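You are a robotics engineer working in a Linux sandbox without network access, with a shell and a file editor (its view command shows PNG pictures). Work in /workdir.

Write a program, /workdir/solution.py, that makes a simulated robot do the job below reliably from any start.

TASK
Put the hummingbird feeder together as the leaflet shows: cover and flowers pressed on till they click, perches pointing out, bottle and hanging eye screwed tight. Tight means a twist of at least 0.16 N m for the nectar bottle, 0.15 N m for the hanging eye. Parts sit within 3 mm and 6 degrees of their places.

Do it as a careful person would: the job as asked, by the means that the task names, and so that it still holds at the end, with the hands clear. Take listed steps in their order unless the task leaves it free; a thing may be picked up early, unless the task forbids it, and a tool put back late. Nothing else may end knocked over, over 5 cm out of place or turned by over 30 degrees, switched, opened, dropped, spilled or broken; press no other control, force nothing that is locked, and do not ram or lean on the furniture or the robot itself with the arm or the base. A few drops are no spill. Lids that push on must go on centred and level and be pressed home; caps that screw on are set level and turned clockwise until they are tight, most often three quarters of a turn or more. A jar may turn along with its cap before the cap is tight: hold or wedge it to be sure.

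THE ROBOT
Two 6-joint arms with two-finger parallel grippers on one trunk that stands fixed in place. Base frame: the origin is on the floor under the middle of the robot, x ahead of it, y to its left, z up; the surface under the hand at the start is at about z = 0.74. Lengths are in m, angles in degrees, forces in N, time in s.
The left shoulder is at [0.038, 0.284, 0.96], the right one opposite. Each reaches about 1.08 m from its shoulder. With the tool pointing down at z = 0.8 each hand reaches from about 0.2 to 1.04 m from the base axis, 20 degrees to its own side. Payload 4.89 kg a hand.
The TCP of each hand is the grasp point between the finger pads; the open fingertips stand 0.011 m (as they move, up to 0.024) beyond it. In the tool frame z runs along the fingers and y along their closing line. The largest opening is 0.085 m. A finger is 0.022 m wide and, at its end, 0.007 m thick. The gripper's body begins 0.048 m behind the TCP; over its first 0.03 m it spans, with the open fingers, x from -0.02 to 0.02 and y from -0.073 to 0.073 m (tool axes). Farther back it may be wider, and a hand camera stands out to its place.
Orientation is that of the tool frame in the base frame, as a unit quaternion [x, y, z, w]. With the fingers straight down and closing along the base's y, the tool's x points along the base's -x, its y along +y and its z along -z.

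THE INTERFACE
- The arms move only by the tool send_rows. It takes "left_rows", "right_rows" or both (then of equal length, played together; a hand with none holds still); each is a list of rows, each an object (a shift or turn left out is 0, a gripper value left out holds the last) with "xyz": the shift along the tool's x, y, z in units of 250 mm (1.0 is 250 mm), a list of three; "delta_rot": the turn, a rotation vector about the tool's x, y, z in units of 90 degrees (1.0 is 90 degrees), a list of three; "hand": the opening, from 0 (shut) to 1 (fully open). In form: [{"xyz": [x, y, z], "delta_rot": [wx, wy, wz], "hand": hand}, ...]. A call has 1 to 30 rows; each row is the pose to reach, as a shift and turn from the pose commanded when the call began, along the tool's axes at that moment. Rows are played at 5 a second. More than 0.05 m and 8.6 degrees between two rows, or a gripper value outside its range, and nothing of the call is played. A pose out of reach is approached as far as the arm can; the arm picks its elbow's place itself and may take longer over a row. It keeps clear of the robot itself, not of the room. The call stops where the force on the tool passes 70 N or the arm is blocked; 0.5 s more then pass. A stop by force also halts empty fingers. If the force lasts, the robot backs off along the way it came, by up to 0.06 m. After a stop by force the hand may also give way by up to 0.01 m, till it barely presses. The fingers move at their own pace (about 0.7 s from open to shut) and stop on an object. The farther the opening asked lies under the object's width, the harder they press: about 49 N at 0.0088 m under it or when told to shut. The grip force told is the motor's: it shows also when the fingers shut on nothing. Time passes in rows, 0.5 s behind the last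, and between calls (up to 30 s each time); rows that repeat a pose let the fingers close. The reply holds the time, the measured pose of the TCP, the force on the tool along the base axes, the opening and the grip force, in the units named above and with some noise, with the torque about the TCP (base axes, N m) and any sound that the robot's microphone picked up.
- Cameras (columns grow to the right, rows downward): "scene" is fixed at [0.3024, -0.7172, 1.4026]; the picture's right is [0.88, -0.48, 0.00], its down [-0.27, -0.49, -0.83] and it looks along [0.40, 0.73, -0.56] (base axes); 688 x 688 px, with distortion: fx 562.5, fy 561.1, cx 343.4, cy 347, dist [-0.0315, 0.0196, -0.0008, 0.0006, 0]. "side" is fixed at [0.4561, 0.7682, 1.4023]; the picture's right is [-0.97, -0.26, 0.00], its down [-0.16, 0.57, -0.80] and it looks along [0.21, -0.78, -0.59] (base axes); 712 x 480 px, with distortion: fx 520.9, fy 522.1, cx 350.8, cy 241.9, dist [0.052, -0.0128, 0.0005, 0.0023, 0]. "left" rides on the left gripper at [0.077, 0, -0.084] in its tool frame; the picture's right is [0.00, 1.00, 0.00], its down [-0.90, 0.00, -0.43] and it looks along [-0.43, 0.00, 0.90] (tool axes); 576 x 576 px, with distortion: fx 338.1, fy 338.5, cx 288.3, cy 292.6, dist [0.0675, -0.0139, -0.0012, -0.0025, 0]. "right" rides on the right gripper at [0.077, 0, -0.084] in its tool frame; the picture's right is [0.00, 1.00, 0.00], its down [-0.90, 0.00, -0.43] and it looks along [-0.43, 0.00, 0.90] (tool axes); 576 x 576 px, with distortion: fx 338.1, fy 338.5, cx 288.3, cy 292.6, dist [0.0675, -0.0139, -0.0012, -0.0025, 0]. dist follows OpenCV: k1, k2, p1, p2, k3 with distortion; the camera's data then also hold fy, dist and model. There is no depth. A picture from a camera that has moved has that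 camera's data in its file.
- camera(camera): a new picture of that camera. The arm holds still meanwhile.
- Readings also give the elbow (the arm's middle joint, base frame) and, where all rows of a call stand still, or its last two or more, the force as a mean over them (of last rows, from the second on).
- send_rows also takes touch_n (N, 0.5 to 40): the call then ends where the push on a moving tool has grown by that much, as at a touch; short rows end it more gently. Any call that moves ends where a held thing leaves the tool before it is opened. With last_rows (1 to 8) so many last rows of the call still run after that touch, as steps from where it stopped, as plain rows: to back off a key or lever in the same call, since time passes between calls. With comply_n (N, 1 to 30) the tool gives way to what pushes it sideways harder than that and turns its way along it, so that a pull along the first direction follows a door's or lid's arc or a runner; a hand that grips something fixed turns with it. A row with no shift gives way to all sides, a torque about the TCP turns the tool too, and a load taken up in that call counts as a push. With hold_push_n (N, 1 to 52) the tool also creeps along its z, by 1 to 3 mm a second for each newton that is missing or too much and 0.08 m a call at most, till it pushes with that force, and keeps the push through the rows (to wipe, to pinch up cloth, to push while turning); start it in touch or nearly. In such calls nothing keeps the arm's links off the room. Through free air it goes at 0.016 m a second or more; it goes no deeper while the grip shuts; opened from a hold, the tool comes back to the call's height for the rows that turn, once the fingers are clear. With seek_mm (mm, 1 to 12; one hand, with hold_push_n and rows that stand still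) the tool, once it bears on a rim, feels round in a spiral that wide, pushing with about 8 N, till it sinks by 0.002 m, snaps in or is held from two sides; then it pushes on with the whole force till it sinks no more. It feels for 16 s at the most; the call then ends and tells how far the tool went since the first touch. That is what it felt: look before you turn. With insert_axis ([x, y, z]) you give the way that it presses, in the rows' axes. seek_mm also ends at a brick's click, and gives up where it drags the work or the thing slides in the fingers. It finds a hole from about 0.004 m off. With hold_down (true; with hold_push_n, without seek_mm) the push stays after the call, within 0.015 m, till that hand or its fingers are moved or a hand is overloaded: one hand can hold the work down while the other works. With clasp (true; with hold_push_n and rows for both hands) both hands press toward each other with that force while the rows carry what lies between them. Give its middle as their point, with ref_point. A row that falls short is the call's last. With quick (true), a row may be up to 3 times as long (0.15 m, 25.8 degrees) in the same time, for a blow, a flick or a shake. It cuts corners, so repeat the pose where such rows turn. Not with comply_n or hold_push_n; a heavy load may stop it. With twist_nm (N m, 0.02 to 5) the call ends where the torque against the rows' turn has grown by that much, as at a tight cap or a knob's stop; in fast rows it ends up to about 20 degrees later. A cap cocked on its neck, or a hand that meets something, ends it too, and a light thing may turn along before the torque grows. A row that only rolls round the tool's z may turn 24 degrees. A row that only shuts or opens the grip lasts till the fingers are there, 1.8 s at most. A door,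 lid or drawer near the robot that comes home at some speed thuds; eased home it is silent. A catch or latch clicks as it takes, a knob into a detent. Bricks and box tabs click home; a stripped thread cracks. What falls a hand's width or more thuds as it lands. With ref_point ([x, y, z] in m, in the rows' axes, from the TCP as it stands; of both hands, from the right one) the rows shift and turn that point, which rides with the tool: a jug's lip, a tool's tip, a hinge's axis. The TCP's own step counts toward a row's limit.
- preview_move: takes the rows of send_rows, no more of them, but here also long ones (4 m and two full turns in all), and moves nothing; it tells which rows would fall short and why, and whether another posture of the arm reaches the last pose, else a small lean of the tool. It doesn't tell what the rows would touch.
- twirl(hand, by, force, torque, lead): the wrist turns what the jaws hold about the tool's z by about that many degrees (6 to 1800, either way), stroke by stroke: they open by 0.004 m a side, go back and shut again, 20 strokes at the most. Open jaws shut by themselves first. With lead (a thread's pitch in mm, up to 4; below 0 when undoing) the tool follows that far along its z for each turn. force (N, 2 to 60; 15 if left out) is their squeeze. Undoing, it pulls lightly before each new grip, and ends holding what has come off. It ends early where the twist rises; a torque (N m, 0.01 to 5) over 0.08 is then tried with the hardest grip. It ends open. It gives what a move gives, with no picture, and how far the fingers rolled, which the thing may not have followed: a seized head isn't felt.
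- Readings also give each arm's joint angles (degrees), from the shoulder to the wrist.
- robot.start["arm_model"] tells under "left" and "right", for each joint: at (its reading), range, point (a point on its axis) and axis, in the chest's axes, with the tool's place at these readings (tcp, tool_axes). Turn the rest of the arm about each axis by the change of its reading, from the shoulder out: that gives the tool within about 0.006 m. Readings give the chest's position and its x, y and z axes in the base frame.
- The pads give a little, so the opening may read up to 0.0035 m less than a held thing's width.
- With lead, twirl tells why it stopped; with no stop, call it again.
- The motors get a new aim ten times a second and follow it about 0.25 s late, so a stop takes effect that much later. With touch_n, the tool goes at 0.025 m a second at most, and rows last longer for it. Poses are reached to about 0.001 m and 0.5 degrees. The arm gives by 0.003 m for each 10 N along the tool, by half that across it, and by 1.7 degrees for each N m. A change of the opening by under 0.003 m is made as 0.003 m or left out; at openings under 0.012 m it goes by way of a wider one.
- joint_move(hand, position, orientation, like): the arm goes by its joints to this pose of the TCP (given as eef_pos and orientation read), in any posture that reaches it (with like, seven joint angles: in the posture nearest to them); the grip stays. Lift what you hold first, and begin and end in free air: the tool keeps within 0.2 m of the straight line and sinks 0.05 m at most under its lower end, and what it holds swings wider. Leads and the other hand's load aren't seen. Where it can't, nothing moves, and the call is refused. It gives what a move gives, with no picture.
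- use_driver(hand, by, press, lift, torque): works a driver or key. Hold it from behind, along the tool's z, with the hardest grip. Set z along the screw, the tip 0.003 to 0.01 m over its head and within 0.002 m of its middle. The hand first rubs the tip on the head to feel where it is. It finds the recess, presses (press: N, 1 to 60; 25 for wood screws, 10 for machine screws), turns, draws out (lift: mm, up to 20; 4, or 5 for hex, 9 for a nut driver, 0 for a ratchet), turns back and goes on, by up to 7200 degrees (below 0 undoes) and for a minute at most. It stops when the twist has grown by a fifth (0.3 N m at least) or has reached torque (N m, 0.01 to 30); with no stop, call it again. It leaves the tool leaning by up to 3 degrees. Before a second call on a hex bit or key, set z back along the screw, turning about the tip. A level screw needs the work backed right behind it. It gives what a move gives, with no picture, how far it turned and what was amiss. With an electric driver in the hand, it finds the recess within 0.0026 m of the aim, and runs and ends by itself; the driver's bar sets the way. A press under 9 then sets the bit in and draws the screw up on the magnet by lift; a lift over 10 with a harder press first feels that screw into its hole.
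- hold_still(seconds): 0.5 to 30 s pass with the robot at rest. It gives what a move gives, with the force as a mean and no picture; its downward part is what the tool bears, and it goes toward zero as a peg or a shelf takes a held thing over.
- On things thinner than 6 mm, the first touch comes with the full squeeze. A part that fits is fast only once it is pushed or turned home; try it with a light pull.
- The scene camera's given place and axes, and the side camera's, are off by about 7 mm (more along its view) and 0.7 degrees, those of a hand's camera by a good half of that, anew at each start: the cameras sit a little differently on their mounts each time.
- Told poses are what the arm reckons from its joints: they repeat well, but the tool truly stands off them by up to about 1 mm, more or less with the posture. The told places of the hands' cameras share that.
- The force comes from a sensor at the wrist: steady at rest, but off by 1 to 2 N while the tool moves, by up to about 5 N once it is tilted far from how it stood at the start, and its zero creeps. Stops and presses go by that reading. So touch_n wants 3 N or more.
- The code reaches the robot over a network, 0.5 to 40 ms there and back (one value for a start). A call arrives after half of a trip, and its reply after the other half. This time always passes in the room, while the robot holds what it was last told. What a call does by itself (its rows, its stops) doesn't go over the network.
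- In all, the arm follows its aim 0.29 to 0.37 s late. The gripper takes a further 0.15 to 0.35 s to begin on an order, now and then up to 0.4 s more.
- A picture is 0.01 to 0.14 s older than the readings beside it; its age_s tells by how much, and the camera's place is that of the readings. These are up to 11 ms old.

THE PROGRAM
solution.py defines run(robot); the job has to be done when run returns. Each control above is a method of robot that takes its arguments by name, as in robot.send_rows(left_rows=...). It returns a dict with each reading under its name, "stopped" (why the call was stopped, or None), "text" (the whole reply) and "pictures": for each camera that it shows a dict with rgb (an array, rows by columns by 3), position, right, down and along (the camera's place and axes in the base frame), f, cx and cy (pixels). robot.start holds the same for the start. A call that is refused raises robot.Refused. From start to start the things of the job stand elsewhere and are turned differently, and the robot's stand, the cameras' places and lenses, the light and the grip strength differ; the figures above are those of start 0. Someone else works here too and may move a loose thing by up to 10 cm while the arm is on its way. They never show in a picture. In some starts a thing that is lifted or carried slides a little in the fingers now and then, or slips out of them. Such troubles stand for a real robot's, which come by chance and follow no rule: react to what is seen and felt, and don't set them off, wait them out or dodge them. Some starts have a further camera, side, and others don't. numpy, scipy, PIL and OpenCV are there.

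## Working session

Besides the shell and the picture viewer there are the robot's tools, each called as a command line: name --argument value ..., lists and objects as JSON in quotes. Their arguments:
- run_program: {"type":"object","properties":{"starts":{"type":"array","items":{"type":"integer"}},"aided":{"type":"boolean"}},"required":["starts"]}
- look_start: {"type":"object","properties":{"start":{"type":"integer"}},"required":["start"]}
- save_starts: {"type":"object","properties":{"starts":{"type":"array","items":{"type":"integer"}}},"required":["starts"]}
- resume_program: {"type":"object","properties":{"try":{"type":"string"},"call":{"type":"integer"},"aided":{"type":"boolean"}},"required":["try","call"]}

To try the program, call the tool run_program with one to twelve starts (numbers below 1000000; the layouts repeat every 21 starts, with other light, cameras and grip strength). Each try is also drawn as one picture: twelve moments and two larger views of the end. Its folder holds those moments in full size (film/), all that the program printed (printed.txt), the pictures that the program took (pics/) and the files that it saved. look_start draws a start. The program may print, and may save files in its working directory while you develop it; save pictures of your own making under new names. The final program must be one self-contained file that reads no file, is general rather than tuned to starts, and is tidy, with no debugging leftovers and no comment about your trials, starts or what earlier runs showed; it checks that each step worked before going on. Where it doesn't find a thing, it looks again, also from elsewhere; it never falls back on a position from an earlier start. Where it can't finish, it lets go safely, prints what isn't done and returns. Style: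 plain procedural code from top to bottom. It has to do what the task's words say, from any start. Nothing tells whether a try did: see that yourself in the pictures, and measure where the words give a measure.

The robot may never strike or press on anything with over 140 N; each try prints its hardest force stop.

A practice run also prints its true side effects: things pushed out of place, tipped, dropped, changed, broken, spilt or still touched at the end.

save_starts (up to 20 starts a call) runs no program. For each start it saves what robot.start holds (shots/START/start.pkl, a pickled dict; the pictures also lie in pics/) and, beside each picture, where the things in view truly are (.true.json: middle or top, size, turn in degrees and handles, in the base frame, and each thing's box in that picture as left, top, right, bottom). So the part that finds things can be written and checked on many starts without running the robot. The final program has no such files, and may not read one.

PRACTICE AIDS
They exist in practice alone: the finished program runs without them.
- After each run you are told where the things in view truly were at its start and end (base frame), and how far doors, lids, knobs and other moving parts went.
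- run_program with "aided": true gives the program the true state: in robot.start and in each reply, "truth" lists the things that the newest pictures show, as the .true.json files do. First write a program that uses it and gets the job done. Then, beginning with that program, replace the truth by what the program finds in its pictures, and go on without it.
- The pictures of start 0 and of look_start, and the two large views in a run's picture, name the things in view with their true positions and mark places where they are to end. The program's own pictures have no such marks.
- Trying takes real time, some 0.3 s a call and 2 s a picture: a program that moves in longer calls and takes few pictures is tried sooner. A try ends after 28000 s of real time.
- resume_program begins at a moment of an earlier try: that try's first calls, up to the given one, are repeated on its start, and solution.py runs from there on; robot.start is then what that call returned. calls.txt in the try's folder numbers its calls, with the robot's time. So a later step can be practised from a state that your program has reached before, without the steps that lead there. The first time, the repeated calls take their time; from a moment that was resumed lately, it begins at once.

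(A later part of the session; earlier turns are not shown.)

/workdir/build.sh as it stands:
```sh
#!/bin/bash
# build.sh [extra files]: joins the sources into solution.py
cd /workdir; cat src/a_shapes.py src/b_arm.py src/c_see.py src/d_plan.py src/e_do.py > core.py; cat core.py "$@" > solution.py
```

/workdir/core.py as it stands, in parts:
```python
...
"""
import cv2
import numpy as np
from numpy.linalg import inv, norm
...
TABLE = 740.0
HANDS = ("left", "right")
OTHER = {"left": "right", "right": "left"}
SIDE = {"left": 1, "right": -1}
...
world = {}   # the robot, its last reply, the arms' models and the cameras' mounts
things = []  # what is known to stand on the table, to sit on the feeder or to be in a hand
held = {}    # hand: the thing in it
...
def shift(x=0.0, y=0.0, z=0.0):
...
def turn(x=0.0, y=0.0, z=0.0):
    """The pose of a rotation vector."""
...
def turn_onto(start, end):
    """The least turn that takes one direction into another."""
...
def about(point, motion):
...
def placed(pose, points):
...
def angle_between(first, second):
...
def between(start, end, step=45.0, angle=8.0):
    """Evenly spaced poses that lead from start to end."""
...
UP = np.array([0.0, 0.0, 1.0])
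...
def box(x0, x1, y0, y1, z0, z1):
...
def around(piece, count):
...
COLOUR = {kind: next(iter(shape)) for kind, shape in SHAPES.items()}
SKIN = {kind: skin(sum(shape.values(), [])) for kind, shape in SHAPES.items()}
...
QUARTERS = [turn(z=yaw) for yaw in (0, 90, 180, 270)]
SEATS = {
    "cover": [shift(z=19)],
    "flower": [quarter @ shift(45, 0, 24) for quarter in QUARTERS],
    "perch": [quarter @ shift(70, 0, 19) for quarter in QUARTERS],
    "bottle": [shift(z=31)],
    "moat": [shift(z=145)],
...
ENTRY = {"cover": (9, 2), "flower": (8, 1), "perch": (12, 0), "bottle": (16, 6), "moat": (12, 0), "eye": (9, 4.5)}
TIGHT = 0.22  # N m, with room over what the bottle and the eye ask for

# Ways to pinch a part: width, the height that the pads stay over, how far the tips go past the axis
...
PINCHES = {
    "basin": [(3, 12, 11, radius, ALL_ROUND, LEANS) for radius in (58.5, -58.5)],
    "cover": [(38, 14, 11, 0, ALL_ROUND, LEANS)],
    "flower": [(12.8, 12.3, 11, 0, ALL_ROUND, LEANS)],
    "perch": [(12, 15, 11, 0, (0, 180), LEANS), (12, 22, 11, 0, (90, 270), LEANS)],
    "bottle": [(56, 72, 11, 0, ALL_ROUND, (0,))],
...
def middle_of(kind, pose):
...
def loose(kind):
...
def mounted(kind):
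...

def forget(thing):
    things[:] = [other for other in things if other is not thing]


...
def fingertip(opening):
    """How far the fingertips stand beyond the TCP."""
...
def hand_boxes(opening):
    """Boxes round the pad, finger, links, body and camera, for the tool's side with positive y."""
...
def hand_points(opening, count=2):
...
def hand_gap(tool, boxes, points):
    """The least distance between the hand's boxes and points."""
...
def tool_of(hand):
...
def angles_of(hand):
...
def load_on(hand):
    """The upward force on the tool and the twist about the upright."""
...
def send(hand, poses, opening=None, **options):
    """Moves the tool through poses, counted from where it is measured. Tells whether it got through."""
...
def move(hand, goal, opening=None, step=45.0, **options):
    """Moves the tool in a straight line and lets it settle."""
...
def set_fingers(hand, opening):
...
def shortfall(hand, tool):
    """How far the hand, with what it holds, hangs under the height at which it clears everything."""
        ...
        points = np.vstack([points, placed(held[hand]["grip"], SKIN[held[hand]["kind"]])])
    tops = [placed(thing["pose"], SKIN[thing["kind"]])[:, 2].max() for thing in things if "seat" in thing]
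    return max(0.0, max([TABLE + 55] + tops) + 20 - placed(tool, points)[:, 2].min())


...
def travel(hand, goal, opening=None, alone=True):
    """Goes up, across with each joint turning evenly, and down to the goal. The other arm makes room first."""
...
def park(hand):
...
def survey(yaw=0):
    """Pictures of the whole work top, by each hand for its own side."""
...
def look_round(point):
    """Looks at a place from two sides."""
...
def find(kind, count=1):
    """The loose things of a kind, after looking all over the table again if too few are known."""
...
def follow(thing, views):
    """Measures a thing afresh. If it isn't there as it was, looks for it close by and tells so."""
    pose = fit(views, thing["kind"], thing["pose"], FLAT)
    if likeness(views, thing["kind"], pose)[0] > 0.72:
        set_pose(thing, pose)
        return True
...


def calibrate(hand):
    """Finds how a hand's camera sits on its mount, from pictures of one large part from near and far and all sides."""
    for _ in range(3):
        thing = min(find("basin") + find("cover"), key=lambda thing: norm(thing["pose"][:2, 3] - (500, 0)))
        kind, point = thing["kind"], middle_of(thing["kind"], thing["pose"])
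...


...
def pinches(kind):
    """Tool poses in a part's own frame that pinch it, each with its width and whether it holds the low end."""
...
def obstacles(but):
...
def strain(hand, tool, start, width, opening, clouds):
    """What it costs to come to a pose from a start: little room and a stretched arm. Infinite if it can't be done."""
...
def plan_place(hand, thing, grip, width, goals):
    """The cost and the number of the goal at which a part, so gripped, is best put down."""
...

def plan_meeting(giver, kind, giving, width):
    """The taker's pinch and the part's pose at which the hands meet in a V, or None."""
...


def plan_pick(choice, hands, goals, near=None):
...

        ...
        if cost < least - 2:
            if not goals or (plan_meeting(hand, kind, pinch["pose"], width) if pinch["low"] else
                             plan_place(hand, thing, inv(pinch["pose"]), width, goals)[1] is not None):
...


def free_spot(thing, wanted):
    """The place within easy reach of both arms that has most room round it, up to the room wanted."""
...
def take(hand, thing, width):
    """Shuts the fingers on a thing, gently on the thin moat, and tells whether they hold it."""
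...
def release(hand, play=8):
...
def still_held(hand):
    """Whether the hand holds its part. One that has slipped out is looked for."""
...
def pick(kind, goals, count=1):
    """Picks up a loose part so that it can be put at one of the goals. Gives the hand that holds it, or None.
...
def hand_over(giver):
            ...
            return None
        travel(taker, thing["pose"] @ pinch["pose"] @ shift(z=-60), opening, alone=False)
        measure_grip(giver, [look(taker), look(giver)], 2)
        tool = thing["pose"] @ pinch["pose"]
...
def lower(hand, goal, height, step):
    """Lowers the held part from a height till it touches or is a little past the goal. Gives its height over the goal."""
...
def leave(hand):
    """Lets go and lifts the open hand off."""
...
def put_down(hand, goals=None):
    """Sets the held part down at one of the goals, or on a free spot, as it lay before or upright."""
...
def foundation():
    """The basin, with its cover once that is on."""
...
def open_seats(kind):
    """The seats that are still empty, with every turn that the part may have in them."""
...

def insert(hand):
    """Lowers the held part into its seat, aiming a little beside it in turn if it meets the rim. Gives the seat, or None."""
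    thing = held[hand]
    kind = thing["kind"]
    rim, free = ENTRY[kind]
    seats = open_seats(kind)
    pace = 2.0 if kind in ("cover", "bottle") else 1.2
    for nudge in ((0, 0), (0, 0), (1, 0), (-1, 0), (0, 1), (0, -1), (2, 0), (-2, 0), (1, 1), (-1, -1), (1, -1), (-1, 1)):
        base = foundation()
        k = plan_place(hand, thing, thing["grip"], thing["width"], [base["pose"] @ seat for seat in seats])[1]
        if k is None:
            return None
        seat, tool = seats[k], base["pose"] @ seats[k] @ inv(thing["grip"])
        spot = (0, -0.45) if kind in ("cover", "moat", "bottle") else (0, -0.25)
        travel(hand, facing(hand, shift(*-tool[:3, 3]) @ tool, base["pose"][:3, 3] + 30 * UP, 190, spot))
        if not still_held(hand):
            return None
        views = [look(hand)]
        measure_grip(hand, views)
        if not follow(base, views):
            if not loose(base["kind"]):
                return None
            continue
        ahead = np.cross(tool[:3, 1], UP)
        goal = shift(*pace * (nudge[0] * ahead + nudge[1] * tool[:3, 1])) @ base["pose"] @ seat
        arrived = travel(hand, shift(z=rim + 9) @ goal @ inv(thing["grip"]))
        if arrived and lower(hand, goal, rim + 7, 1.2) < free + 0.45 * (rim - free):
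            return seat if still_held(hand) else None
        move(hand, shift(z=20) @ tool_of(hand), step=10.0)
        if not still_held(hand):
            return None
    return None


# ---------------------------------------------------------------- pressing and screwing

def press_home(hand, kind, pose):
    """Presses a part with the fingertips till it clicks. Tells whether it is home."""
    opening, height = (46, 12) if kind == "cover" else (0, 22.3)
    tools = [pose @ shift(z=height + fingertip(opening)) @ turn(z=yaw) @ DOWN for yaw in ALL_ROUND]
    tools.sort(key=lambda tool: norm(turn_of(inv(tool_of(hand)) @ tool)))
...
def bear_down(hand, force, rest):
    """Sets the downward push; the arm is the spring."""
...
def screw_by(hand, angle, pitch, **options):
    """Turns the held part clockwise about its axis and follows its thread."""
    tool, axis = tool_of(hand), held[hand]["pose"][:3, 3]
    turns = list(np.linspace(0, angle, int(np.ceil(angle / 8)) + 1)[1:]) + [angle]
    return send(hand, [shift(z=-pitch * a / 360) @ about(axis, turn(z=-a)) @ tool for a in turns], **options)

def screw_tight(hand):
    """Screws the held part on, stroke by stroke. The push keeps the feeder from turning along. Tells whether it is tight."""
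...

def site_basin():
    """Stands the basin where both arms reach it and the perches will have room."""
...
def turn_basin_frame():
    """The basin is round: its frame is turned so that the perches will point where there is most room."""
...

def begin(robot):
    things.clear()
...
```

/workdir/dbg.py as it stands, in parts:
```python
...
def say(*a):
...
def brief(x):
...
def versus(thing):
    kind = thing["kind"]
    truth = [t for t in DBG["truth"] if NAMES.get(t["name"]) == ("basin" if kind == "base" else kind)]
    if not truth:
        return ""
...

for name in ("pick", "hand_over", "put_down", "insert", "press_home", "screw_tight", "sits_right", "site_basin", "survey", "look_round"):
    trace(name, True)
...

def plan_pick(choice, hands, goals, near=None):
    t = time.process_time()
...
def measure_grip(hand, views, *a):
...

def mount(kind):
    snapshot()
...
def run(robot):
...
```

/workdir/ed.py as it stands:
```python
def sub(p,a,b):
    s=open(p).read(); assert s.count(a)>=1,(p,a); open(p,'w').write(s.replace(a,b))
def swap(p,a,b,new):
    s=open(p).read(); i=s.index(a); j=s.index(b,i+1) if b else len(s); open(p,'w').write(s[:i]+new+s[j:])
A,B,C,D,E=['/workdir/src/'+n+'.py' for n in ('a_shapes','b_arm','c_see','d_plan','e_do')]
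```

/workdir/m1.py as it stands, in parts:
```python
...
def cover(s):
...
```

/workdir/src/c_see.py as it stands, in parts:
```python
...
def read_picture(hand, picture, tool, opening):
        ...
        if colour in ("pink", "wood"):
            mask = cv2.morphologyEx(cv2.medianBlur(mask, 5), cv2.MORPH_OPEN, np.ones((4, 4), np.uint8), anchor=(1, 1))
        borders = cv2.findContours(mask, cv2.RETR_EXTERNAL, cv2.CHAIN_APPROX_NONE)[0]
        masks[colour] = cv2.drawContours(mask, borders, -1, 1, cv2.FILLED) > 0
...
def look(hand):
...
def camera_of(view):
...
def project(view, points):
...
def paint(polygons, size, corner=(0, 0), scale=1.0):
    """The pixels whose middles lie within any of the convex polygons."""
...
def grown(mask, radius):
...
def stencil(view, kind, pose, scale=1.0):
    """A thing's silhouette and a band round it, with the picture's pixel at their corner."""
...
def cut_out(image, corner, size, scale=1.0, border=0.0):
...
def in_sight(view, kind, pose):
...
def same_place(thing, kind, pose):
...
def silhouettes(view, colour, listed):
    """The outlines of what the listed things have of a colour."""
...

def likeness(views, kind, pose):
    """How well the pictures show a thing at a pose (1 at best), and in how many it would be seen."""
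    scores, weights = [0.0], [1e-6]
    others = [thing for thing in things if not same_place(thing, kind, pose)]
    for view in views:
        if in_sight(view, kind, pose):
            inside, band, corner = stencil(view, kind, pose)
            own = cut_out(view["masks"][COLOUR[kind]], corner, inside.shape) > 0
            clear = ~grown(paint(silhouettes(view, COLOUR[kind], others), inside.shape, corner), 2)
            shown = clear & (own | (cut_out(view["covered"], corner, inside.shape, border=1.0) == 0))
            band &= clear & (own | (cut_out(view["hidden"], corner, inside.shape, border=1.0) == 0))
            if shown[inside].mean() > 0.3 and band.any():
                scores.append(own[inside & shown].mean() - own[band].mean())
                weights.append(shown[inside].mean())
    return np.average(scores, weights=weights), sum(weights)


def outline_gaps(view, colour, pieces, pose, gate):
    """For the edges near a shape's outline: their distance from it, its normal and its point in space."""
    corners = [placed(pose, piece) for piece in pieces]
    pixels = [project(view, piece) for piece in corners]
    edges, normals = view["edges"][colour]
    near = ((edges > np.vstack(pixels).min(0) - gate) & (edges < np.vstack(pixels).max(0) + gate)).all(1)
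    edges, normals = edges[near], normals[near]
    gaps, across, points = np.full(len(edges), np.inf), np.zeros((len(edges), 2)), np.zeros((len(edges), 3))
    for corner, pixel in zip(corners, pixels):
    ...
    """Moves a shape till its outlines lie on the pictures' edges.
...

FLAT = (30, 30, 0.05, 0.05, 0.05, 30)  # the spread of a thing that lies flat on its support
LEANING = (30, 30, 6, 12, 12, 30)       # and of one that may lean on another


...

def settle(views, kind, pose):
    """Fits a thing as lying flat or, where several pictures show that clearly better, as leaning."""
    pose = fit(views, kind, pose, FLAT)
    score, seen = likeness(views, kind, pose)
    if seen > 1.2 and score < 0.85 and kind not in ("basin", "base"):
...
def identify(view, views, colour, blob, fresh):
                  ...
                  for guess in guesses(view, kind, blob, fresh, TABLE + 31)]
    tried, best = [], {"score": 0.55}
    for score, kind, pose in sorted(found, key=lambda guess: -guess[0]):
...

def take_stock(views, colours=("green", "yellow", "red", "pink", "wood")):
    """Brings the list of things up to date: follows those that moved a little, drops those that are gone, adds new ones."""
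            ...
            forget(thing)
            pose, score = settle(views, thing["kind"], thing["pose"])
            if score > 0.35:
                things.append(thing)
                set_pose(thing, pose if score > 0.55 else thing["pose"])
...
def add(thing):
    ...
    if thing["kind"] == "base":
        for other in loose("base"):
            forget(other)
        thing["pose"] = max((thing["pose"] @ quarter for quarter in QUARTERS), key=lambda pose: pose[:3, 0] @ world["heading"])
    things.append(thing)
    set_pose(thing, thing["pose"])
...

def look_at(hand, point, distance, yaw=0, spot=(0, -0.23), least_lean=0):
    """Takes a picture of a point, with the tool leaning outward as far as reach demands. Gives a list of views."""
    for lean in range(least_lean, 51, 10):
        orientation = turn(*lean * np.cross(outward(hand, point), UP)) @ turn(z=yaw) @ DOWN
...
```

```bash
cd /workdir; tail -32 runs/006_start0/printed.txt | cut -c1-200; echo; cat runs/007_start0/printed.txt | cut -c1-200; echo; cat e6.py e7.py; cat runs/008_start0/printed.txt | cut -c1-260; head -20 runs/009_start0/printed.txt | cut -c1-220; cat runs/020_start0/printed.txt | cut -c1-200
```

```text
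off [0.002, 0] depth 0.011445712875070568
  rel [0.    0.    0.015] {} 114.9 right [0.7224, -0.0968, 0.8129] F [-0.4, 0.2, -0.8] M [-0.04, -0.05, -0.02] w 0.0121 48.6  
to [ 0.7194 -0.0957  0.8127] 116.8 right [0.7193, -0.0963, 0.8124] F [0.2, 0.3, 0.4] M [-0.03, 0.04, 0.0] w 0.0121 48.2  
  rel [ 0.     0.    -0.018] {'step': 0.001, 'touch_n': 3} 118.2 right [0.7191, -0.0962, 0.8104] F [-0.3, 0.5, 0.9] M [-0.06, -0.02, 0.0] w 0.0121 48.9 STOP stopped in row 5 (right hand): the force on
off [0, 0.0012] depth -0.0006542871249294313
  rel [0.    0.    0.015] {} 119.1 right [0.7188, -0.0962, 0.8253] F [0.0, 0.2, -0.2] M [-0.03, 0.01, -0.01] w 0.0121 48.3  
to [ 0.7194 -0.0969  0.8127] 120.9 right [0.7195, -0.097, 0.8129] F [-0.6, 0.4, 0.8] M [-0.05, -0.09, 0.01] w 0.0121 49.3  
  rel [ 0.     0.    -0.018] {'step': 0.001, 'touch_n': 3} 122.4 right [0.7195, -0.0971, 0.8103] F [-0.6, 0.5, 1.1] M [-0.09, -0.08, 0.02] w 0.0121 49.2 STOP stopped in row 5 (right hand): the force o
off [0, 0] depth -0.0005542871249294423
   T perch [0.72, -0.114, 0.785] -87.0 0 [0.77, 0.799]
   T perch [0.692, 0.08, 0.754] -19.0 0 [0.739, 0.768]
   T perch [0.587, 0.345, 0.754] 158.0 0 [0.739, 0.768]
   T perch [0.886, 0.312, 0.754] 180.0 0 [0.739, 0.768]
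  push 3 {} 124.0 right [0.7195, -0.097, 0.8103] F [-0.8, 0.4, 3.1] M [-0.08, -0.06, 0.02] w 0.0121 48.4  
   T feeder cover [0.718, -0.026, 0.773] -86.0 0 [0.759, 0.787]
  push 6 {} 125.7 right [0.7195, -0.097, 0.8103] F [-1.2, 0.2, 5.0] M [-0.07, -0.02, 0.01] w 0.0121 48.7  
   T feeder cover [0.718, -0.026, 0.773] -86.0 0 [0.759, 0.787]
  push 10 {} 127.4 right [0.7194, -0.0974, 0.81] F [-0.6, -0.9, 8.6] M [-0.14, -0.07, 0.02] w 0.0121 48.3  
   T feeder cover [0.717, -0.027, 0.774] -86.0 1 [0.758, 0.79]
  push 15 {} 129.0 right [0.7194, -0.097, 0.8017] F [-0.1, 0.5, 0.2] M [-0.09, -0.01, 0.01] w 0.0121 48.9  
   T feeder cover [0.716, -0.026, 0.773] -87.0 0 [0.759, 0.787]
   T perch [0.72, -0.114, 0.776] -87.0 0 [0.762, 0.791]
   T perch [0.692, 0.08, 0.754] -19.0 0 [0.739, 0.768]
   T perch [0.587, 0.345, 0.754] 158.0 0 [0.739, 0.768]
   T perch [0.886, 0.312, 0.754] 180.0 0 [0.739, 0.768]
  push 1 {} 130.7 right [0.7195, -0.0971, 0.8011] F [-0.5, 0.4, 0.6] M [-0.06, -0.07, 0.01] w 0.0121 48.0  
  grip 0.03 132.4 right [0.7195, -0.0971, 0.8011] F [-0.4, 0.2, 0.0] M [-0.04, -0.05, 0.01] w 0.0295 0.0  
  rel [0.   0.   0.06] {'hold': 2} 133.8 right [0.7187, -0.0967, 0.8608] F [-0.3, 0.4, 0.1] M [-0.05, -0.04, 0.0] w 0.0295 0.2  
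   T perch [0.72, -0.115, 0.772] -87.0 6 [0.755, 0.788]
   T perch [0.692, 0.08, 0.754] -19.0 0 [0.739, 0.768]
   T perch [0.587, 0.345, 0.754] 158.0 0 [0.739, 0.768]
   T perch [0.886, 0.312, 0.754] 180.0 0 [0.739, 0.768]

  rel [ 0.     0.    -0.008] {'step': 0.001, 'touch_n': 3} 133.9 right [0.7199, -0.0974, 0.7982] F [-1.0, 0.2, 3.2] M [-0.04, 0.0, 0.01] w 0.0121 48.7 STOP stopped in row 4 (right hand): the force on 
   T perch [0.721, -0.115, 0.773] -87.0 0 [0.758, 0.787]
   T feeder cover [0.716, -0.026, 0.773] -87.0 0 [0.759, 0.787]
  grip 0.03 135.5 right [0.719, -0.0967, 0.7973] F [-0.1, 0.5, 0.3] M [-0.07, -0.03, 0.01] w 0.0295 0.2  
  rel [0.   0.   0.03] {'hold': 2} 136.8 right [0.7188, -0.0965, 0.8277] F [-0.3, 0.6, -0.4] M [-0.08, -0.05, -0.01] w 0.0295 0.1  
   T perch [0.72, -0.115, 0.772] -87.0 6 [0.755, 0.788]
   T feeder cover [0.716, -0.026, 0.773] -87.0 0 [0.759, 0.787]
   T perch [0.72, -0.115, 0.772] -87.0 6 [0.755, 0.788]
   T feeder cover [0.716, -0.026, 0.773] -87.0 0 [0.759, 0.787]
  grip 0 142.2 right [0.7189, -0.0965, 0.8275] F [-0.3, 0.4, -0.6] M [-0.07, -0.06, 0.0] w 0.0 39.5  
  rel [ 0.    0.   -0.03] {'step': 0.002, 'touch_n': 3} 144.8 right [0.7191, -0.0961, 0.8116] F [-0.3, 0.2, 0.4] M [-0.02, -0.04, 0.01] w 0.0 39.8 STOP stopped in row 10 (right hand): the force on the
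   T perch [0.72, -0.115, 0.772] -87.0 2 [0.757, 0.788]
   T feeder cover [0.716, -0.027, 0.773] -87.0 0 [0.759, 0.787]
  push 3 {} 146.4 right [0.7192, -0.0961, 0.8108] F [-0.7, 0.4, 3.1] M [-0.06, -0.01, 0.01] w 0.0 39.0  
   T perch [0.72, -0.115, 0.773] -87.0 0 [0.758, 0.787]
   T feeder cover [0.717, -0.027, 0.773] -87.0 0 [0.759, 0.787]
  push 6 {} 148.1 right [0.7193, -0.0961, 0.8107] F [-2.2, -0.4, 6.4] M [-0.03, -0.04, 0.01] w 0.0 38.6  
   T perch [0.72, -0.115, 0.773] -87.0 0 [0.758, 0.787]
   T feeder cover [0.716, -0.027, 0.773] -87.0 0 [0.759, 0.787]
  push 9 {} 149.7 right [0.7194, -0.0962, 0.8107] F [-2.1, -0.6, 8.5] M [-0.08, 0.03, 0.01] w 0.0 39.0  
   T perch [0.72, -0.115, 0.772] -87.0 1 [0.758, 0.787]
   T feeder cover [0.717, -0.027, 0.773] -87.0 0 [0.759, 0.788]
  rel [0.   0.   0.06] {'hold': 2} 151.2 right [0.7189, -0.0963, 0.8661] F [-0.5, 0.2, -0.5] M [-0.03, -0.05, -0.02] w 0.0 39.3  
   T perch [0.72, -0.116, 0.772] -87.0 6 [0.755, 0.788]
   T feeder cover [0.717, -0.027, 0.773] -87.0 0 [0.759, 0.787]
  grip 0.085 153.5 right [0.719, -0.0963, 0.8671] F [-0.3, 0.4, -0.4] M [-0.06, -0.03, -0.01] w 0.0853 0.0  
to [ 0.6  -0.12  0.87] 156.7 right [0.5996, -0.1197, 0.8699] F [0.6, 1.5, 0.9] M [-0.14, 0.13, -0.15] w 0.0853 0.1  
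to [ 0.7302 -0.11    0.8317] 158.5 right [0.7308, -0.1091, 0.8307] F [-0.5, 1.3, 0.9] M [-0.15, 0.02, -0.11] w 0.0853 0.1  

def run(robot):
    S['robot']=robot;S['r']=robot.hold_still(seconds=0.5);S['log']=[]
    for h in('left','right'): S[h]=pose(S['r'],h)
    h='right'
    def tp():
        for t in robot.camera(camera='scene')['truth']:
            if t['name'] in('perch','feeder cover') and abs(t['centre'][0]-0.72)<0.02: print('   T',t['name'],t['centre'],t['yaw'],t['tilt'],t['foot_top_z'])
    R=rz(0)@ry(-45)@DOWN
    to('right',S['right'][0],hold=1)
    rel(h,[0,0,-0.008],step=0.001,touch_n=3)
    rel(h,[0,0.002,0.0003],step=0.0005);tp()
    grip(h,0.016);tp();grip(h,0.03);rel(h,[0,0,0.03],hold=2);tp()
    S['r']=robot.hold_still(seconds=10);tp()
    grip(h,0.085)
    to(h,[0.6,-0.12,0.87],R)
    to(h,aim([0.72,-0.11,0.80],R,0.11),R,hold=2);snap(h,'side')
    S['r']=robot.hold_still(seconds=30);tp();snap(h,'side')
    pickle.dump(S['log'],open('log.pkl','wb'))
def run(robot):
    S['robot']=robot;S['r']=robot.hold_still(seconds=0.5);S['log']=[]
    for h in('left','right'): S[h]=pose(S['r'],h)
    h='right'
    def tp(r=None):
        r=r or robot.camera(camera='scene')
        return [(t['name'][:5],t['centre'],t['yaw'],t['tilt']) for t in r['truth'] if t['name'] in('perch','feeder cover') and abs(t['centre'][0]-0.72)<0.02]
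    to(h,[0.65,-0.12,0.9],DOWN)
    to('left',[0.717,-0.024,0.9],DOWN,hand=0.6)
    h='left'
    zc=0.773+tip(0.038)
    to(h,[0.717,-0.024,zc+0.02],DOWN,fine=True);to(h,[0.717,-0.024,zc],DOWN);grip(h,0)
    rel(h,[0,0,0.01],hold=2);p,R=S[h]
    for a in np.arange(0,2.61,0.1):
        r=go(h,p,rx(a)@R,hold=1)
        print(round(a,1),np.round(Rot.from_matrix(pose(r,h)[1]@R.T).as_rotvec(degrees=True),2),tp())
    go(h,p,R);rel(h,[0,0,-0.015],step=0.001,touch_n=4)
    print(tp())
to [ 0.7197 -0.0973  0.7979] 133.7 right [0.7198, -0.0973, 0.7978] F [-1.9, -2.8, 14.4] M [-0.03, -0.04, 0.03] w 0.0121 49.2  
  rel [ 0.     0.    -0.008] {'step': 0.001, 'touch_n': 3} 134.7 right [0.7199, -0.0973, 0.7982] F [-1.4, 0.2, 2.9] M [-0.01, -0.09, 0.01] w 0.0121 49.1 STOP stopped in row 3 (right hand): the force on the tool changed by as much as was asked
  rel [0.     0.002  0.0003] {'step': 0.0005} 136.4 right [0.7194, -0.0952, 0.7981] F [-0.2, -1.0, 2.9] M [-0.07, -0.08, 0.0] w 0.0121 48.7  
   T perch [0.72, -0.112, 0.773] -87.0 0 [0.758, 0.787]
   T feeder cover [0.716, -0.025, 0.773] -88.0 0 [0.759, 0.787]
  grip 0.016 138.0 right [0.7197, -0.0943, 0.7976] F [-0.6, 0.2, 0.0] M [-0.02, -0.08, 0.01] w 0.0155 0.0  
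   T perch [0.72, -0.113, 0.772] -87.0 6 [0.755, 0.788]
   T feeder cover [0.717, -0.024, 0.773] -87.0 0 [0.759, 0.787]
  grip 0.03 139.7 right [0.7197, -0.0943, 0.7976] F [-0.2, 0.2, 0.0] M [-0.03, -0.03, 0.01] w 0.0295 0.1  
  rel [0.   0.   0.03] {'hold': 2} 140.9 right [0.7196, -0.0944, 0.8278] F [-0.4, 0.5, -0.6] M [-0.08, -0.04, 0.0] w 0.0295 0.1  
   T perch [0.72, -0.113, 0.772] -87.0 6 [0.755, 0.788]
   T feeder cover [0.717, -0.024, 0.773] -87.0 0 [0.759, 0.787]
   T perch [0.72, -0.113, 0.772] -87.0 6 [0.755, 0.788]
   T feeder cover [0.717, -0.024, 0.773] -87.0 0 [0.759, 0.787]
  grip 0.085 153.8 right [0.7196, -0.0944, 0.8278] F [-0.2, 0.3, -0.3] M [-0.05, 0.0, -0.01] w 0.0853 0.1  
to [ 0.6  -0.12  0.87] 157.0 right [0.5991, -0.1194, 0.8703] F [0.3, 1.6, 0.1] M [-0.16, 0.04, -0.14] w 0.0853 0.0  
to [ 0.7302 -0.11    0.8317] 158.8 right [0.731, -0.1104, 0.8311] F [0.0, 1.9, 0.6] M [-0.21, 0.05, -0.17] w 0.0853 0.1  
   T perch [0.72, -0.113, 0.772] -87.0 6 [0.755, 0.788]
   T feeder cover [0.717, -0.024, 0.773] -87.0 0 [0.759, 0.787]
to [ 0.6  -0.35  0.95] 192.4 right [0.5989, -0.3499, 0.9503] F [0.0, 1.1, 0.5] M [-0.16, 0.02, -0.01] w 0.0853 0.1  
to [ 0.717 -0.024  0.9  ] 195.5 left [0.7175, -0.0228, 0.9007] F [-0.2, -0.1, -0.4] M [0.0, -0.04, 0.0] w 0.0508 0.1  
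to [ 0.717  -0.024   0.8161] 198.4 left [0.7171, -0.0245, 0.8155] F [-0.1, -0.1, -0.7] M [0.02, -0.03, 0.0] w 0.0508 0.0  
to [ 0.717  -0.024   0.7961] 199.2 left [0.7167, -0.0236, 0.7958] F [0.0, -0.4, 0.0] M [0.06, 0.0, 0.0] w 0.0508 0.0  
  grip 0 201.1 left [0.7167, -0.0235, 0.7962] F [0.2, 0.2, 0.0] M [0.02, 0.01, 0.01] w 0.0387 48.5  
  rel [0.   0.   0.01] {'hold': 2} 202.3 left [0.717, -0.0235, 0.8062] F [-0.2, 0.4, -2.0] M [-0.05, -0.05, -0.01] w 0.0387 49.0  
0.0 [0. 0. 0.] [('perch', [0.72, -0.112, 0.781], -87.0, 6), ('feede', [0.716, -0.023, 0.783], -87.0, 0)]
0.1 [0. 0. 0.] [('perch', [0.72, -0.112, 0.781], -87.0, 6), ('feede', [0.716, -0.023, 0.783], -87.0, 0)]
0.2 [0. 0. 0.] [('perch', [0.72, -0.112, 0.781], -87.0, 6), ('feede', [0.716, -0.023, 0.783], -87.0, 0)]
0.3 [0. 0. 0.] [('perch', [0.72, -0.112, 0.781], -87.0, 6), ('feede', [0.716, -0.023, 0.783], -87.0, 0)]
0.4 [0. 0. 0.] [('perch', [0.72, -0.112, 0.781], -87.0, 6), ('feede', [0.716, -0.023, 0.783], -87.0, 0)]
0.5 [0. 0. 0.] [('perch', [0.72, -0.112, 0.781], -87.0, 6), ('feede', [0.716, -0.023, 0.783], -87.0, 0)]
0.6 [0.69 0.23 0.  ] [('perch', [0.72, -0.112, 0.781], -87.0, 7), ('feede', [0.717, -0.023, 0.784], -87.0, 1)]
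0.7 [0.69 0.23 0.  ] [('perch', [0.72, -0.112, 0.781], -87.0, 7), ('feede', [0.716, -0.023, 0.784], -87.0, 1)]
0.8 [0.69 0.23 0.  ] [('perch', [0.72, -0.112, 0.781], -87.0, 7), ('feede', [0.716, -0.023, 0.784], -87.0, 1)]
0.9 [0.69 0.23 0.  ] [('perch', [0.72, -0.112, 0.781], -87.0, 7), ('feede', [0.716, -0.023, 0.784], -87.0, 1)]
1.0 [0.69 0.23 0.  ] [('perch', [0.72, -0.112, 0.781], -87.0, 7), ('feede', [0.716, -0.023, 0.784], -87.0, 1)]
1.1 [0.69 0.23 0.  ] [('perch', [0.72, -0.112, 0.781], -87.0, 7), ('feede', [0.716, -0.023, 0.784], -87.0, 1)]
1.2 [1.15 0.   0.  ] [('perch', [0.72, -0.112, 0.78], -87.0, 7), ('feede', [0.717, -0.023, 0.783], -87.0, 1)]
1.3 [1.15 0.   0.  ] [('perch', [0.72, -0.112, 0.78], -87.0, 7), ('feede', [0.717, -0.023, 0.783], -87.0, 1)]
  r 0 -0.01 0.9334 12.5 0.01 -43.6 
  r 0 -0.002 0.9335 8.7 0.0 -43.6 
  r 112 0 0.9332 8.3 0.02 -155.3 
  r 0 0.005 0.9288 8.7 -0.01 24.5 
  r 180 0.0005 0.9282 8.6 -0.02 -155.6 
  r 0 -0.005 0.9283 0.0 0.0 -155.6 
  r 0 0.005 0.9282 8.9 -0.02 24.4 
  r 180 0.0005 0.9278 8.9 -0.01 -155.5 
  r 180 0.0005 0.9274 9.2 0.01 -155.6 
  r 180 0.0005 0.9272 0.1 -0.05 -89.3 stopped in row 11 (left hand): the torque grew by the amount asked; the commanded pose is now the measured one
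oment: [-0.03, -0.06, -0.01]
right_gripper_width: 0.0357
right_finger_force: 0.1
right_joint angles: [-1.5, 10.3, 0.0, 103.0, 113.2, 90.1, -1.4]
right_elbow: [0.1358, -0.4151, 1.378]
left joints allow a turn about the tool's z of: [80.0, -260.0]
chest position: [0.0, 0.0002, 0.96]
chest axes: [[1.0, 0.0, 0.0001], [0.0, 1.0, 0.0], [-0.0001, 0.0, 1.0]]
stops so far: 1, the hardest at 82 N
stopped in row 11 (left hand): the torque grew by the amount asked; the commanded pose is now the measured one
   T [('ttle', [0.723, -0.018, 0.834], -98.0), (' eye', [0.723, -0.018, 0.91], -103.0)]
582.4 left [0.7225, -0.0179, 0.9272] F [0.5, -0.1, -0.5] M [0.01, -0.01, -0.03] w 0.0143 48.6 
  r 0 0.004 0.9272 7.2 -0.03 -89.3 
  r 5 0 0.9273 7.0 0.12 -94.1 
   T [('ttle', [0.723, -0.018, 0.834], -103.0), (' eye', [0.723, -0.018, 0.91], -108.0)]
  r 5 0 0.9273 6.9 0.11 -99.1 
   T [('ttle', [0.723, -0.018, 0.834], -107.0), (' eye', [0.723, -0.018, 0.91], -112.0)]
  r 5 0 0.9274 6.5 0.08 -104.1 
   T [('ttle', [0.723, -0.019, 0.834], -112.0), (' eye', [0.723, -0.019, 0.91], -117.0)]
```

```bash
cd /workdir; cp -r src src_bak1; cat > q.py <<'E'
from ed import *
# ---- shapes
sub(A,'''TIGHT = 0.22  # N m, with room over what the bottle and the eye ask for
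''','''SAG = about((0, 0, 6), turn(y=6))  # a perch hangs in its socket's play
# Of the parts that screw on: pitch, the wrist's stroke, the opening in which they stand free, the turn that is too much.
THREADS = {"bottle": (3.2, 220, 72, 1500), "eye": (1.0, 180, 42, 3000)}
TIGHT = 0.22  # N m, with room over what the bottle and the eye ask for
''')
sub(A,'''def forget(thing):''','''def missing():
    """The parts that aren't on the feeder yet, in the leaflet's order."""
    return [kind for kind, seats in SEATS.items() if kind in world["kinds"] for _ in seats[len(mounted(kind)):]]


def forget(thing):''')
# ---- arm
sub(B,'''[:, 2].max() for thing in things if "seat" in thing]''','''[:, 2].max() for thing in things if "grip" not in thing]''')
# ---- seeing
sub(C,'''            mask = cv2.morphologyEx(cv2.medianBlur(mask, 5), cv2.MORPH_OPEN, np.ones((4, 4), np.uint8), anchor=(1, 1))
''','''            mask = cv2.morphologyEx(cv2.medianBlur(mask, 5), cv2.MORPH_OPEN, np.ones((5, 5), np.uint8))
            mask = 1 - grown(~grown(mask, 6), 6).astype(np.uint8)
''')
swap(C,'''def likeness(''','''def outline_gaps(''','''def likeness(views, kind, pose):
    """How well the pictures show a thing at a pose (1 at best), and in how many it would be seen.

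    What others of its colour fill doesn't count, nor what lies behind the clear bottle.
    """
    scores, weights = [0.0], [1e-6]
    others = [thing for thing in things if not same_place(thing, kind, pose)]
    for view in views:
        if in_sight(view, kind, pose):
            inside, band, corner = stencil(view, kind, pose)
            own = cut_out(view["masks"][COLOUR[kind]], corner, inside.shape) > 0
            lens = camera_of(view)[:3, 3]
            nearer = [thing for thing in others
                      if norm(middle_of(thing["kind"], thing["pose"]) - lens) < norm(middle_of(kind, pose) - lens)]
            taken = silhouettes(view, COLOUR[kind], others) + silhouettes(view, "pink", nearer)
            clear = ~grown(paint(taken, inside.shape, corner), 2)
            shown = clear & (own | (cut_out(view["covered"], corner, inside.shape, border=1.0) == 0))
            band &= clear & (own | (cut_out(view["hidden"], corner, inside.shape, border=1.0) == 0))
            if shown[inside].mean() > 0.3 and band.any():
                scores.append(own[inside & shown].mean() - own[band].mean())
                weights.append(shown[inside].mean())
    return np.average(scores, weights=weights), sum(weights)


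''')
sub(C,'''FLAT = (30, 30, 0.05, 0.05, 0.05, 30)  # the spread of a thing that lies flat on its support
LEANING = (30, 30, 6, 12, 12, 30)       # and of one that may lean on another
''','''FLAT = (30, 30, 0.001, 0.001, 0.001, 30)  # the spread of a thing that lies flat on its support
LEANING = (30, 30, 6, 12, 12, 30)          # and of one that may lean on another
''')
sub(C,'''def settle(views, kind, pose):
    """Fits a thing as lying flat or, where several pictures show that clearly better, as leaning."""
    pose = fit(views, kind, pose, FLAT)
''','''def aligned(views, pose):
    """The base's pose, turned till its sockets and the parts on it fall on their colours."""
    marks = [("red", points) for points in around(box(68, 75, -5, 5, 22, 30), 4)]
    marks += [(COLOUR[thing["kind"]], placed(thing["seat"], SKIN[thing["kind"]][::5]))
              for thing in mounted("flower") + mounted("perch")]
    yaws = np.arange(-180, 180, 2)
    poses, match = np.array([pose @ turn(z=yaw) for yaw in yaws]), -0.001 * np.abs(yaws)
    for view in views:
        for colour, points in marks:
            pixels = project(view, points @ poses[:, :3, :3].transpose(0, 2, 1) + pose[:3, 3])
            match += map_coordinates(view["masks"][colour].astype(float), pixels.T[::-1], order=0).mean(0) / len(views)
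    return poses[match.argmax()]


def settle(views, kind, pose):
    """Fits a thing as lying flat or, where several pictures show that clearly better, as leaning."""
    pose = fit(views, kind, pose, FLAT)
    if kind == "base":
        pose = fit(views, kind, aligned(views, pose), FLAT)
''')
sub(C,'''    tried, best = [], {"score": 0.55}''','''    tried, best = [], {"score": 0.7 if colour == "red" else 0.55}''')
sub(C,'''colours=("green", "yellow", "red", "pink", "wood")''','''colours=("red", "green", "yellow", "pink", "wood")''')
sub(C,'''        for other in loose("base"):
            forget(other)
        thing["pose"] = max((thing["pose"] @ quarter for quarter in QUARTERS), key=lambda pose: pose[:3, 0] @ world["heading"])
''','''        for other in loose("base") + [other for kind in SEATS for other in loose(kind)
                                      if norm(other["pose"][:2, 3] - thing["pose"][:2, 3]) < 80]:
            forget(other)
''')
sub(C,'''spot=(0, -0.23), least_lean=0):
    """Takes a picture of a point, with the tool leaning outward as far as reach demands. Gives a list of views."""
    for lean in range(least_lean, 51, 10):''','''spot=(0, -0.23), best_lean=0):
    """Takes a picture of a point, with the tool leaning outward as far as reach demands. Gives a list of views."""
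    for lean in sorted(range(0, 51, 10), key=lambda lean: abs(lean - best_lean)):''')
# ---- planning
sub(D,'''    pose = fit(views, thing["kind"], thing["pose"], FLAT)
    if likeness(views, thing["kind"], pose)[0] > 0.72:
''','''    pose, score = settle(views, thing["kind"], thing["pose"])
    if score > (0.6 if thing["kind"] == "bottle" else 0.72):
''')
swap(D,'''def plan_meeting(''','''def plan_pick(''','''def plan_meeting(giver, thing, giving, width):
    """The taker's pinch and the part's pose at which the hands meet in a V, low over a free spot, or None."""
    taker, options = OTHER[giver], []
    own = placed(giving, np.vstack([hand_points(width, 5), hand_points(width + 12, 5)]))
    for pinch in pinches(thing["kind"]):
        spread = angle_between(giving[:3, 2], pinch["pose"][:3, 2])
        if not pinch["low"] and 55 < spread < 170:
            alike = abs(giving[:3, 1] @ pinch["pose"][:3, 1])
            options.append((pinch["lean"] + 25 * alike + 0.3 * abs(spread - 90), pinch))
    spots, clouds, tries = (free_spot(thing, 130), (640, 0)), obstacles(thing), 0
    for _, pinch in sorted(options, key=lambda option: option[0]):
        taking = pinch["pose"]
        boxes = np.vstack([hand_boxes(pinch["width"]), hand_boxes(pinch["width"] + 18)])
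        if tries == 8 or min(hand_gap(taking @ shift(z=-back), boxes, own) for back in (0, 15, 30)) < 3:
            continue
        tries += 1
        across, down = giving[:3, 2] - taking[:3, 2], giving[:3, 2] + taking[:3, 2]
        frame = np.eye(4)
        frame[1, :3], frame[2, :3] = -SIDE[giver] * across / norm(across), -down / norm(down)
        frame[0, :3] = np.cross(frame[1, :3], frame[2, :3])
        for spot, lift, pitch in product(spots, (15, 90), (0, -25, 20)):
            pose = shift(*spot, TABLE) @ turn(y=pitch) @ frame @ shift(*-(giving[:3, 3] + taking[:3, 3]) / 2)
            pose = shift(z=lift + max(shortfall(giver, pose @ giving), shortfall(taker, pose @ taking))) @ pose
            if all(strain(hand, pose @ tool, pose @ tool @ shift(z=-100), width, width + 18, clouds) < 20
                   for hand, tool in ((giver, giving), (taker, taking))):
                return pinch, pose
    return None


''')
sub(D,'''plan_meeting(hand, kind, pinch["pose"], width)''','''plan_meeting(hand, thing, pinch["pose"], width)''')
sub(A,'''import cv2
''','''from itertools import product

import cv2
''')
# ---- doing
sub(E,'''    kind = thing["kind"]
    for _ in range(3):
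        meeting = plan_meeting(giver, kind, inv(thing["grip"]), thing["width"])''','''    for _ in range(3):
        meeting = plan_meeting(giver, thing, inv(thing["grip"]), thing["width"])''')
sub(E,'''        travel(taker, thing["pose"] @ pinch["pose"] @ shift(z=-60), opening, alone=False)
''','''        travel(taker, thing["pose"] @ pinch["pose"] @ shift(z=-100), opening, alone=False)
        move(taker, thing["pose"] @ pinch["pose"] @ shift(z=-60))
''')
swap(E,'''def insert(hand):''','''# ---------------------------------------------------------------- pressing''','''def insert(hand):
    """Lowers the held part into its seat, aiming a little beside it in turn if it meets the rim. Gives the seat, or None.

    The eye sinks only a little, so it first feels for the top of the stud, well beside its hole.
    """
    thing = held[hand]
    kind = thing["kind"]
    rim, free = ENTRY[kind]
    seats, felt = open_seats(kind), rim
    pace = 2.0 if kind in ("cover", "bottle") else 1.2
    beside = [(0, 4.5)] if kind == "eye" else []
    for nudge in beside + [(0, 0), (0, 0), (1, 0), (-1, 0), (0, 1), (0, -1), (2, 0), (-2, 0), (1, 1), (-1, -1), (1, -1), (-1, 1)]:
        base = foundation()
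        k = plan_place(hand, thing, thing["grip"], thing["width"], [base["pose"] @ seat for seat in seats])[1]
        if k is None:
            return None
        seat, tool = seats[k], base["pose"] @ seats[k] @ inv(thing["grip"])
        spot = (0, -0.25) if kind in ("flower", "perch") else (0, -0.45)
        travel(hand, facing(hand, shift(*-tool[:3, 3]) @ tool, base["pose"][:3, 3] + 30 * UP, 190, spot))
        if not still_held(hand):
            return None
        views = [look(hand)]
        measure_grip(hand, views)
        if not follow(base, views):
            if not still_held(hand) or not loose(base["kind"]):
                return None
            continue
        ahead = np.cross(tool[:3, 1], UP)
        goal = shift(*pace * (nudge[0] * ahead + nudge[1] * tool[:3, 1])) @ base["pose"] @ seat
        if travel(hand, shift(z=rim + 9) @ goal @ inv(thing["grip"])):
            height = lower(hand, goal, rim + 7, 1.2)
            if nudge in beside:
                felt = np.clip(height, rim - 3, rim + 5)
            elif height < felt - 0.55 * (rim - free):
                return seat if still_held(hand) else None
        move(hand, shift(z=20) @ tool_of(hand), step=10.0)
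        if not still_held(hand):
            return None
    return None


''')
swap(E,'''def screw_tight(hand):''','''def site_basin():''','''def tighten(hand, rest):
    """Turns on in small steps, under a growing push, till the twist is enough. Gives the twist that was reached."""
    twist = 0.0
    for force in range(28, 42):
        if twist < TIGHT:
            bear_down(hand, force, rest)
            screw_by(hand, 2.5, 0)
            twist = max(twist, (load_on(hand) - rest)[1])
    return twist


def regrip(hand):
    """Lets go of the part that is being screwed on, rolls the wrist back and takes it again from straight above."""
    thing = held[hand]
    kind = thing["kind"]
    (width, height), (_, stroke, clear, _) = PINCHES[kind][0][:2], THREADS[kind]
    release(hand, clear - thing["width"])
    foot = np.r_[thing["pose"][:2, 3], max(thing["pose"][2, 3], TABLE + SEATS[kind][0][2, 3])]
    thing["pose"] = shift(*foot) @ turn_onto(thing["pose"][:3, 2], UP) @ shift(*-thing["pose"][:3, 3]) @ thing["pose"]
    tool = tool_of(hand)
    level = shift(*foot + (height + fingertip(width)) * UP) @ turn_onto(tool[:3, 2], -UP) @ shift(*-tool[:3, 3]) @ tool
    send(hand, between(tool, level) + [level @ turn(z=-a) for a in np.r_[np.linspace(0, stroke, 11), stroke]])
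    if not take(hand, thing, width):
        set_fingers(hand, clear)
        raise RuntimeError(f"the {kind} can't be gripped again")


def screw_tight(hand):
    """Screws the held part on, stroke by stroke. The push keeps the feeder from turning along. Tells whether it is tight.

    A part that binds at once sits askew: it is turned back out.
    """
    pitch, _, _, most = THREADS[held[hand]["kind"]]
    turned = 0.0
    while turned < most:
        rest, roll = load_on(hand), angles_of(hand)[5]
        bear_down(hand, 20, rest)
        ran_free = screw_by(hand, np.clip(roll + 125, 8, 230), pitch, twist_nm=0.08)
        binds = not ran_free or (load_on(hand) - rest)[1] > 0.1
        twist = tighten(hand, rest) if binds else 0.0
        turned += roll - angles_of(hand)[5]
        bear_down(hand, 3, rest)
        if twist > 0.18:
            if turned < 120:
                screw_by(hand, -turned - 10, pitch)
            return turned >= 120
        if angles_of(hand)[5] < -60:
            regrip(hand)
    return False


# ---------------------------------------------------------------- the steps

def sits_right(views, thing):
    """Whether the pictures show a part on its seat."""
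    pose = fit(views, thing["kind"], thing["pose"], (2, 2, 1, 4, 4, 20))
    return likeness(views, thing["kind"], pose)[0] > 0.5 and norm(pose[:3, 3] - thing["pose"][:3, 3]) < 5


def inspect(hand):
    """Looks at the feeder from as many sides as it takes to see all that was pushed on. What isn't there is looked for."""
    views, doubtful = [], mounted("flower") + mounted("perch") + mounted("moat")
    for yaw in (0, 120, -120, 60, -60):
        base = foundation()
        point = base["pose"][:3, 3] + 30 * UP
        views += look_at(hand, point, 280, yaw, (0, -0.2), 20) if mounted("bottle") else look_at(hand, point, 220, yaw)
        if follow(base, views):
            doubtful = [thing for thing in doubtful if not sits_right(views[-1:], thing)]
            if not doubtful:
                return
        else:
            views = []
    for thing in doubtful:
        forget(thing)
    look_round(foundation()["pose"][:3, 3])


''')
sub(E,'''    turns = list(np.linspace(0, angle, int(np.ceil(angle / 8)) + 1)[1:]) + [angle]''','''    turns = list(np.linspace(0, angle, int(np.ceil(abs(angle) / 8)) + 1)[1:]) + [angle]''')
swap(E,'''def mount(kind):''','''def begin(robot):''','''def join_cover(hand, cover):
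    """From now on the basin and its cover are one thing, the base, provided that a picture shows them so."""
    base, kinds = foundation(), world["kinds"]
    base["kind"], base["pose"] = "base", cover["pose"] @ inv(SEATS["cover"][0])
    world["kinds"] = kinds - {"basin", "cover"} | {"base"}
    if not follow(base, look_at(hand, base["pose"][:3, 3], 220)) and not loose("base"):
        world["kinds"] = kinds


def mount(kind):
    """One go at fetching a part and fixing it in its seat."""
    if kind == "cover":
        site_basin()
        turn_basin_frame()
    goals = [foundation()["pose"] @ seat for seat in open_seats(kind)]
    hand = pick(kind, goals, missing().count(kind))
    if hand is None:
        return
    thing, world["clicked"] = held[hand], False
    seat = insert(hand)
    if seat is None or kind in THREADS and not screw_tight(hand):
        if hand in held:
            put_down(hand)
        return
    leave(hand)
    thing["seat"] = seat @ SAG if kind == "perch" else seat
    thing["pose"] = foundation()["pose"] @ thing["seat"]
    if kind in ("cover", "flower") and not any(press_home(hand, kind, thing["pose"]) for _ in range(2)):
        forget(thing)
        look_round(np.r_[thing["pose"][:2, 3], TABLE])
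    elif kind == "cover":
        forget(thing)
        join_cover(hand, thing)
    else:
        inspect(hand)


''')
swap(E,'''def run(robot):''','','''def run(robot):
    begin(robot)
    try:
        views = survey()
        take_stock(views, ["red"])
        for hand in reversed(HANDS):
            calibrate(hand)
        things.clear()
        take_stock(views)
        for kind in SEATS:
            find(kind, len(SEATS[kind]))
        site_basin()
        for hand in HANDS:
            calibrate(hand)
        for _ in range(40):
            if missing():
                mount(missing()[0])
    except (RuntimeError, robot.Refused) as trouble:
        print(f"Stopped: {trouble}.")
        for hand in list(held):
            put_down(hand)
    print(f"Not mounted: {', '.join(missing())}." if missing() else "The feeder is put together.")
    for hand in HANDS:
        park(hand)
''')
E
python q.py; sed -i 's/"screw_tight", "sits_right", /"screw_tight", "inspect", /' dbg.py
cat >> dbg.py <<'E'


plain_sits = sits_right


def sits_right(views, thing):
    ok = plain_sits(views, thing)
    pose = fit(views, thing["kind"], thing["pose"], (2, 2, 1, 4, 4, 20))
    like = likeness(views, thing["kind"], pose)
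    if like[1] > 0.1 and (not ok or like[0] < 0.7):
        say("sits", brief(thing), ok, np.round(like, 2).tolist(), pose[:3, 3] - thing["pose"][:3, 3])
    return ok
E
./build.sh dbg.py; cat p1.py
```

```text
import sys,time
from tr import *
def sim(s,verbose=True,perturb=None):
    load(s); out=[]; ok=True
    def do(kind,goals,seats=None):
        t=time.time()
        plan=plan_pick(loose(kind),HANDS,goals)
        if plan is None:
            rough=plan_pick(loose(kind),HANDS,None)
            if rough:
                hand,thing,pinch,op=rough; tool=thing['pose']@pinch['pose']; sp=free_spot(thing,110)
                gs=[lying(kind,-thing['pose'][2,:3],yaw,sp,TABLE+2) for yaw in ALL_ROUND]
                c,k=plan_place(hand,thing,inv(pinch['pose']),pinch['width'],gs)
                out.append(f"[fetch {kind} {middle_of(kind,thing['pose']).round()} l{angle_between(tool[:3,2],-UP):.0f} w{pinch['width']:.0f} q{pinch['lean']:.0f} -> {sp} {k}]")
                if k is not None:
                    thing['pose']=shift(z=-2)@gs[k]; plan=plan_pick(loose(kind),HANDS,goals)
        if plan is None:
            out.append(f'{kind}:NONE({time.time()-t:.0f}s)'); return None,loose(kind)[0]
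        hand,thing,pinch,op=plan
        tool=thing['pose']@pinch['pose']
        txt=f"{kind[:2]}:{hand[0]},l{angle_between(tool[:3,2],-UP):.0f},p{op-pinch['width']:.0f}"
        if pinch['low']:
            m=plan_meeting(hand,kind,pinch['pose'],pinch['width']); hand=OTHER[hand]; pinch=m[0]; txt+='>'
        c,k=plan_place(hand,thing,inv(pinch['pose']),pinch['width'],goals)
        out.append(txt+f",c{c:.0f}"+(f",{time.time()-t:.1f}s" if time.time()-t>1.5 else ''))
        return k,thing
    basin=foundation(); spot=free_spot(basin,150)
    room=min(cKDTree(c[:,:2]).query(spot)[0] for c in obstacles(basin))
    out.append(f'{basin["pose"][:2,3].round()}->{spot.round()} room {room:.0f}')
    if norm(spot-basin['pose'][:2,3])>=25:
        goals=[shift(*spot,TABLE)@turn(z=y) for y in ALL_ROUND]
        k,th=do('basin',goals); basin['pose']=goals[k or 0]
    turn_basin_frame()
    for kind in ["cover"] + ["flower"] * 4 + ["perch"] * 4 + ["bottle", "moat", "eye"]:
        seats=open_seats(kind); base=foundation()
        k,th=do(kind,[base['pose']@x for x in seats])
        if k is None: ok=False;k=0
        th['seat']=seats[k]; th['pose']=base['pose']@seats[k]
        if kind=='cover':
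            forget(th); base['kind']='base'; base['pose']=th['pose']@inv(SEATS['cover'][0]); world['kinds']=world['kinds']-{'basin','cover'}|{'base'}
    print(s,'OK' if ok else 'FAIL',' '.join(out),flush=True)
if __name__=='__main__':
    for s in map(int,sys.argv[1:]): sim(s)
```

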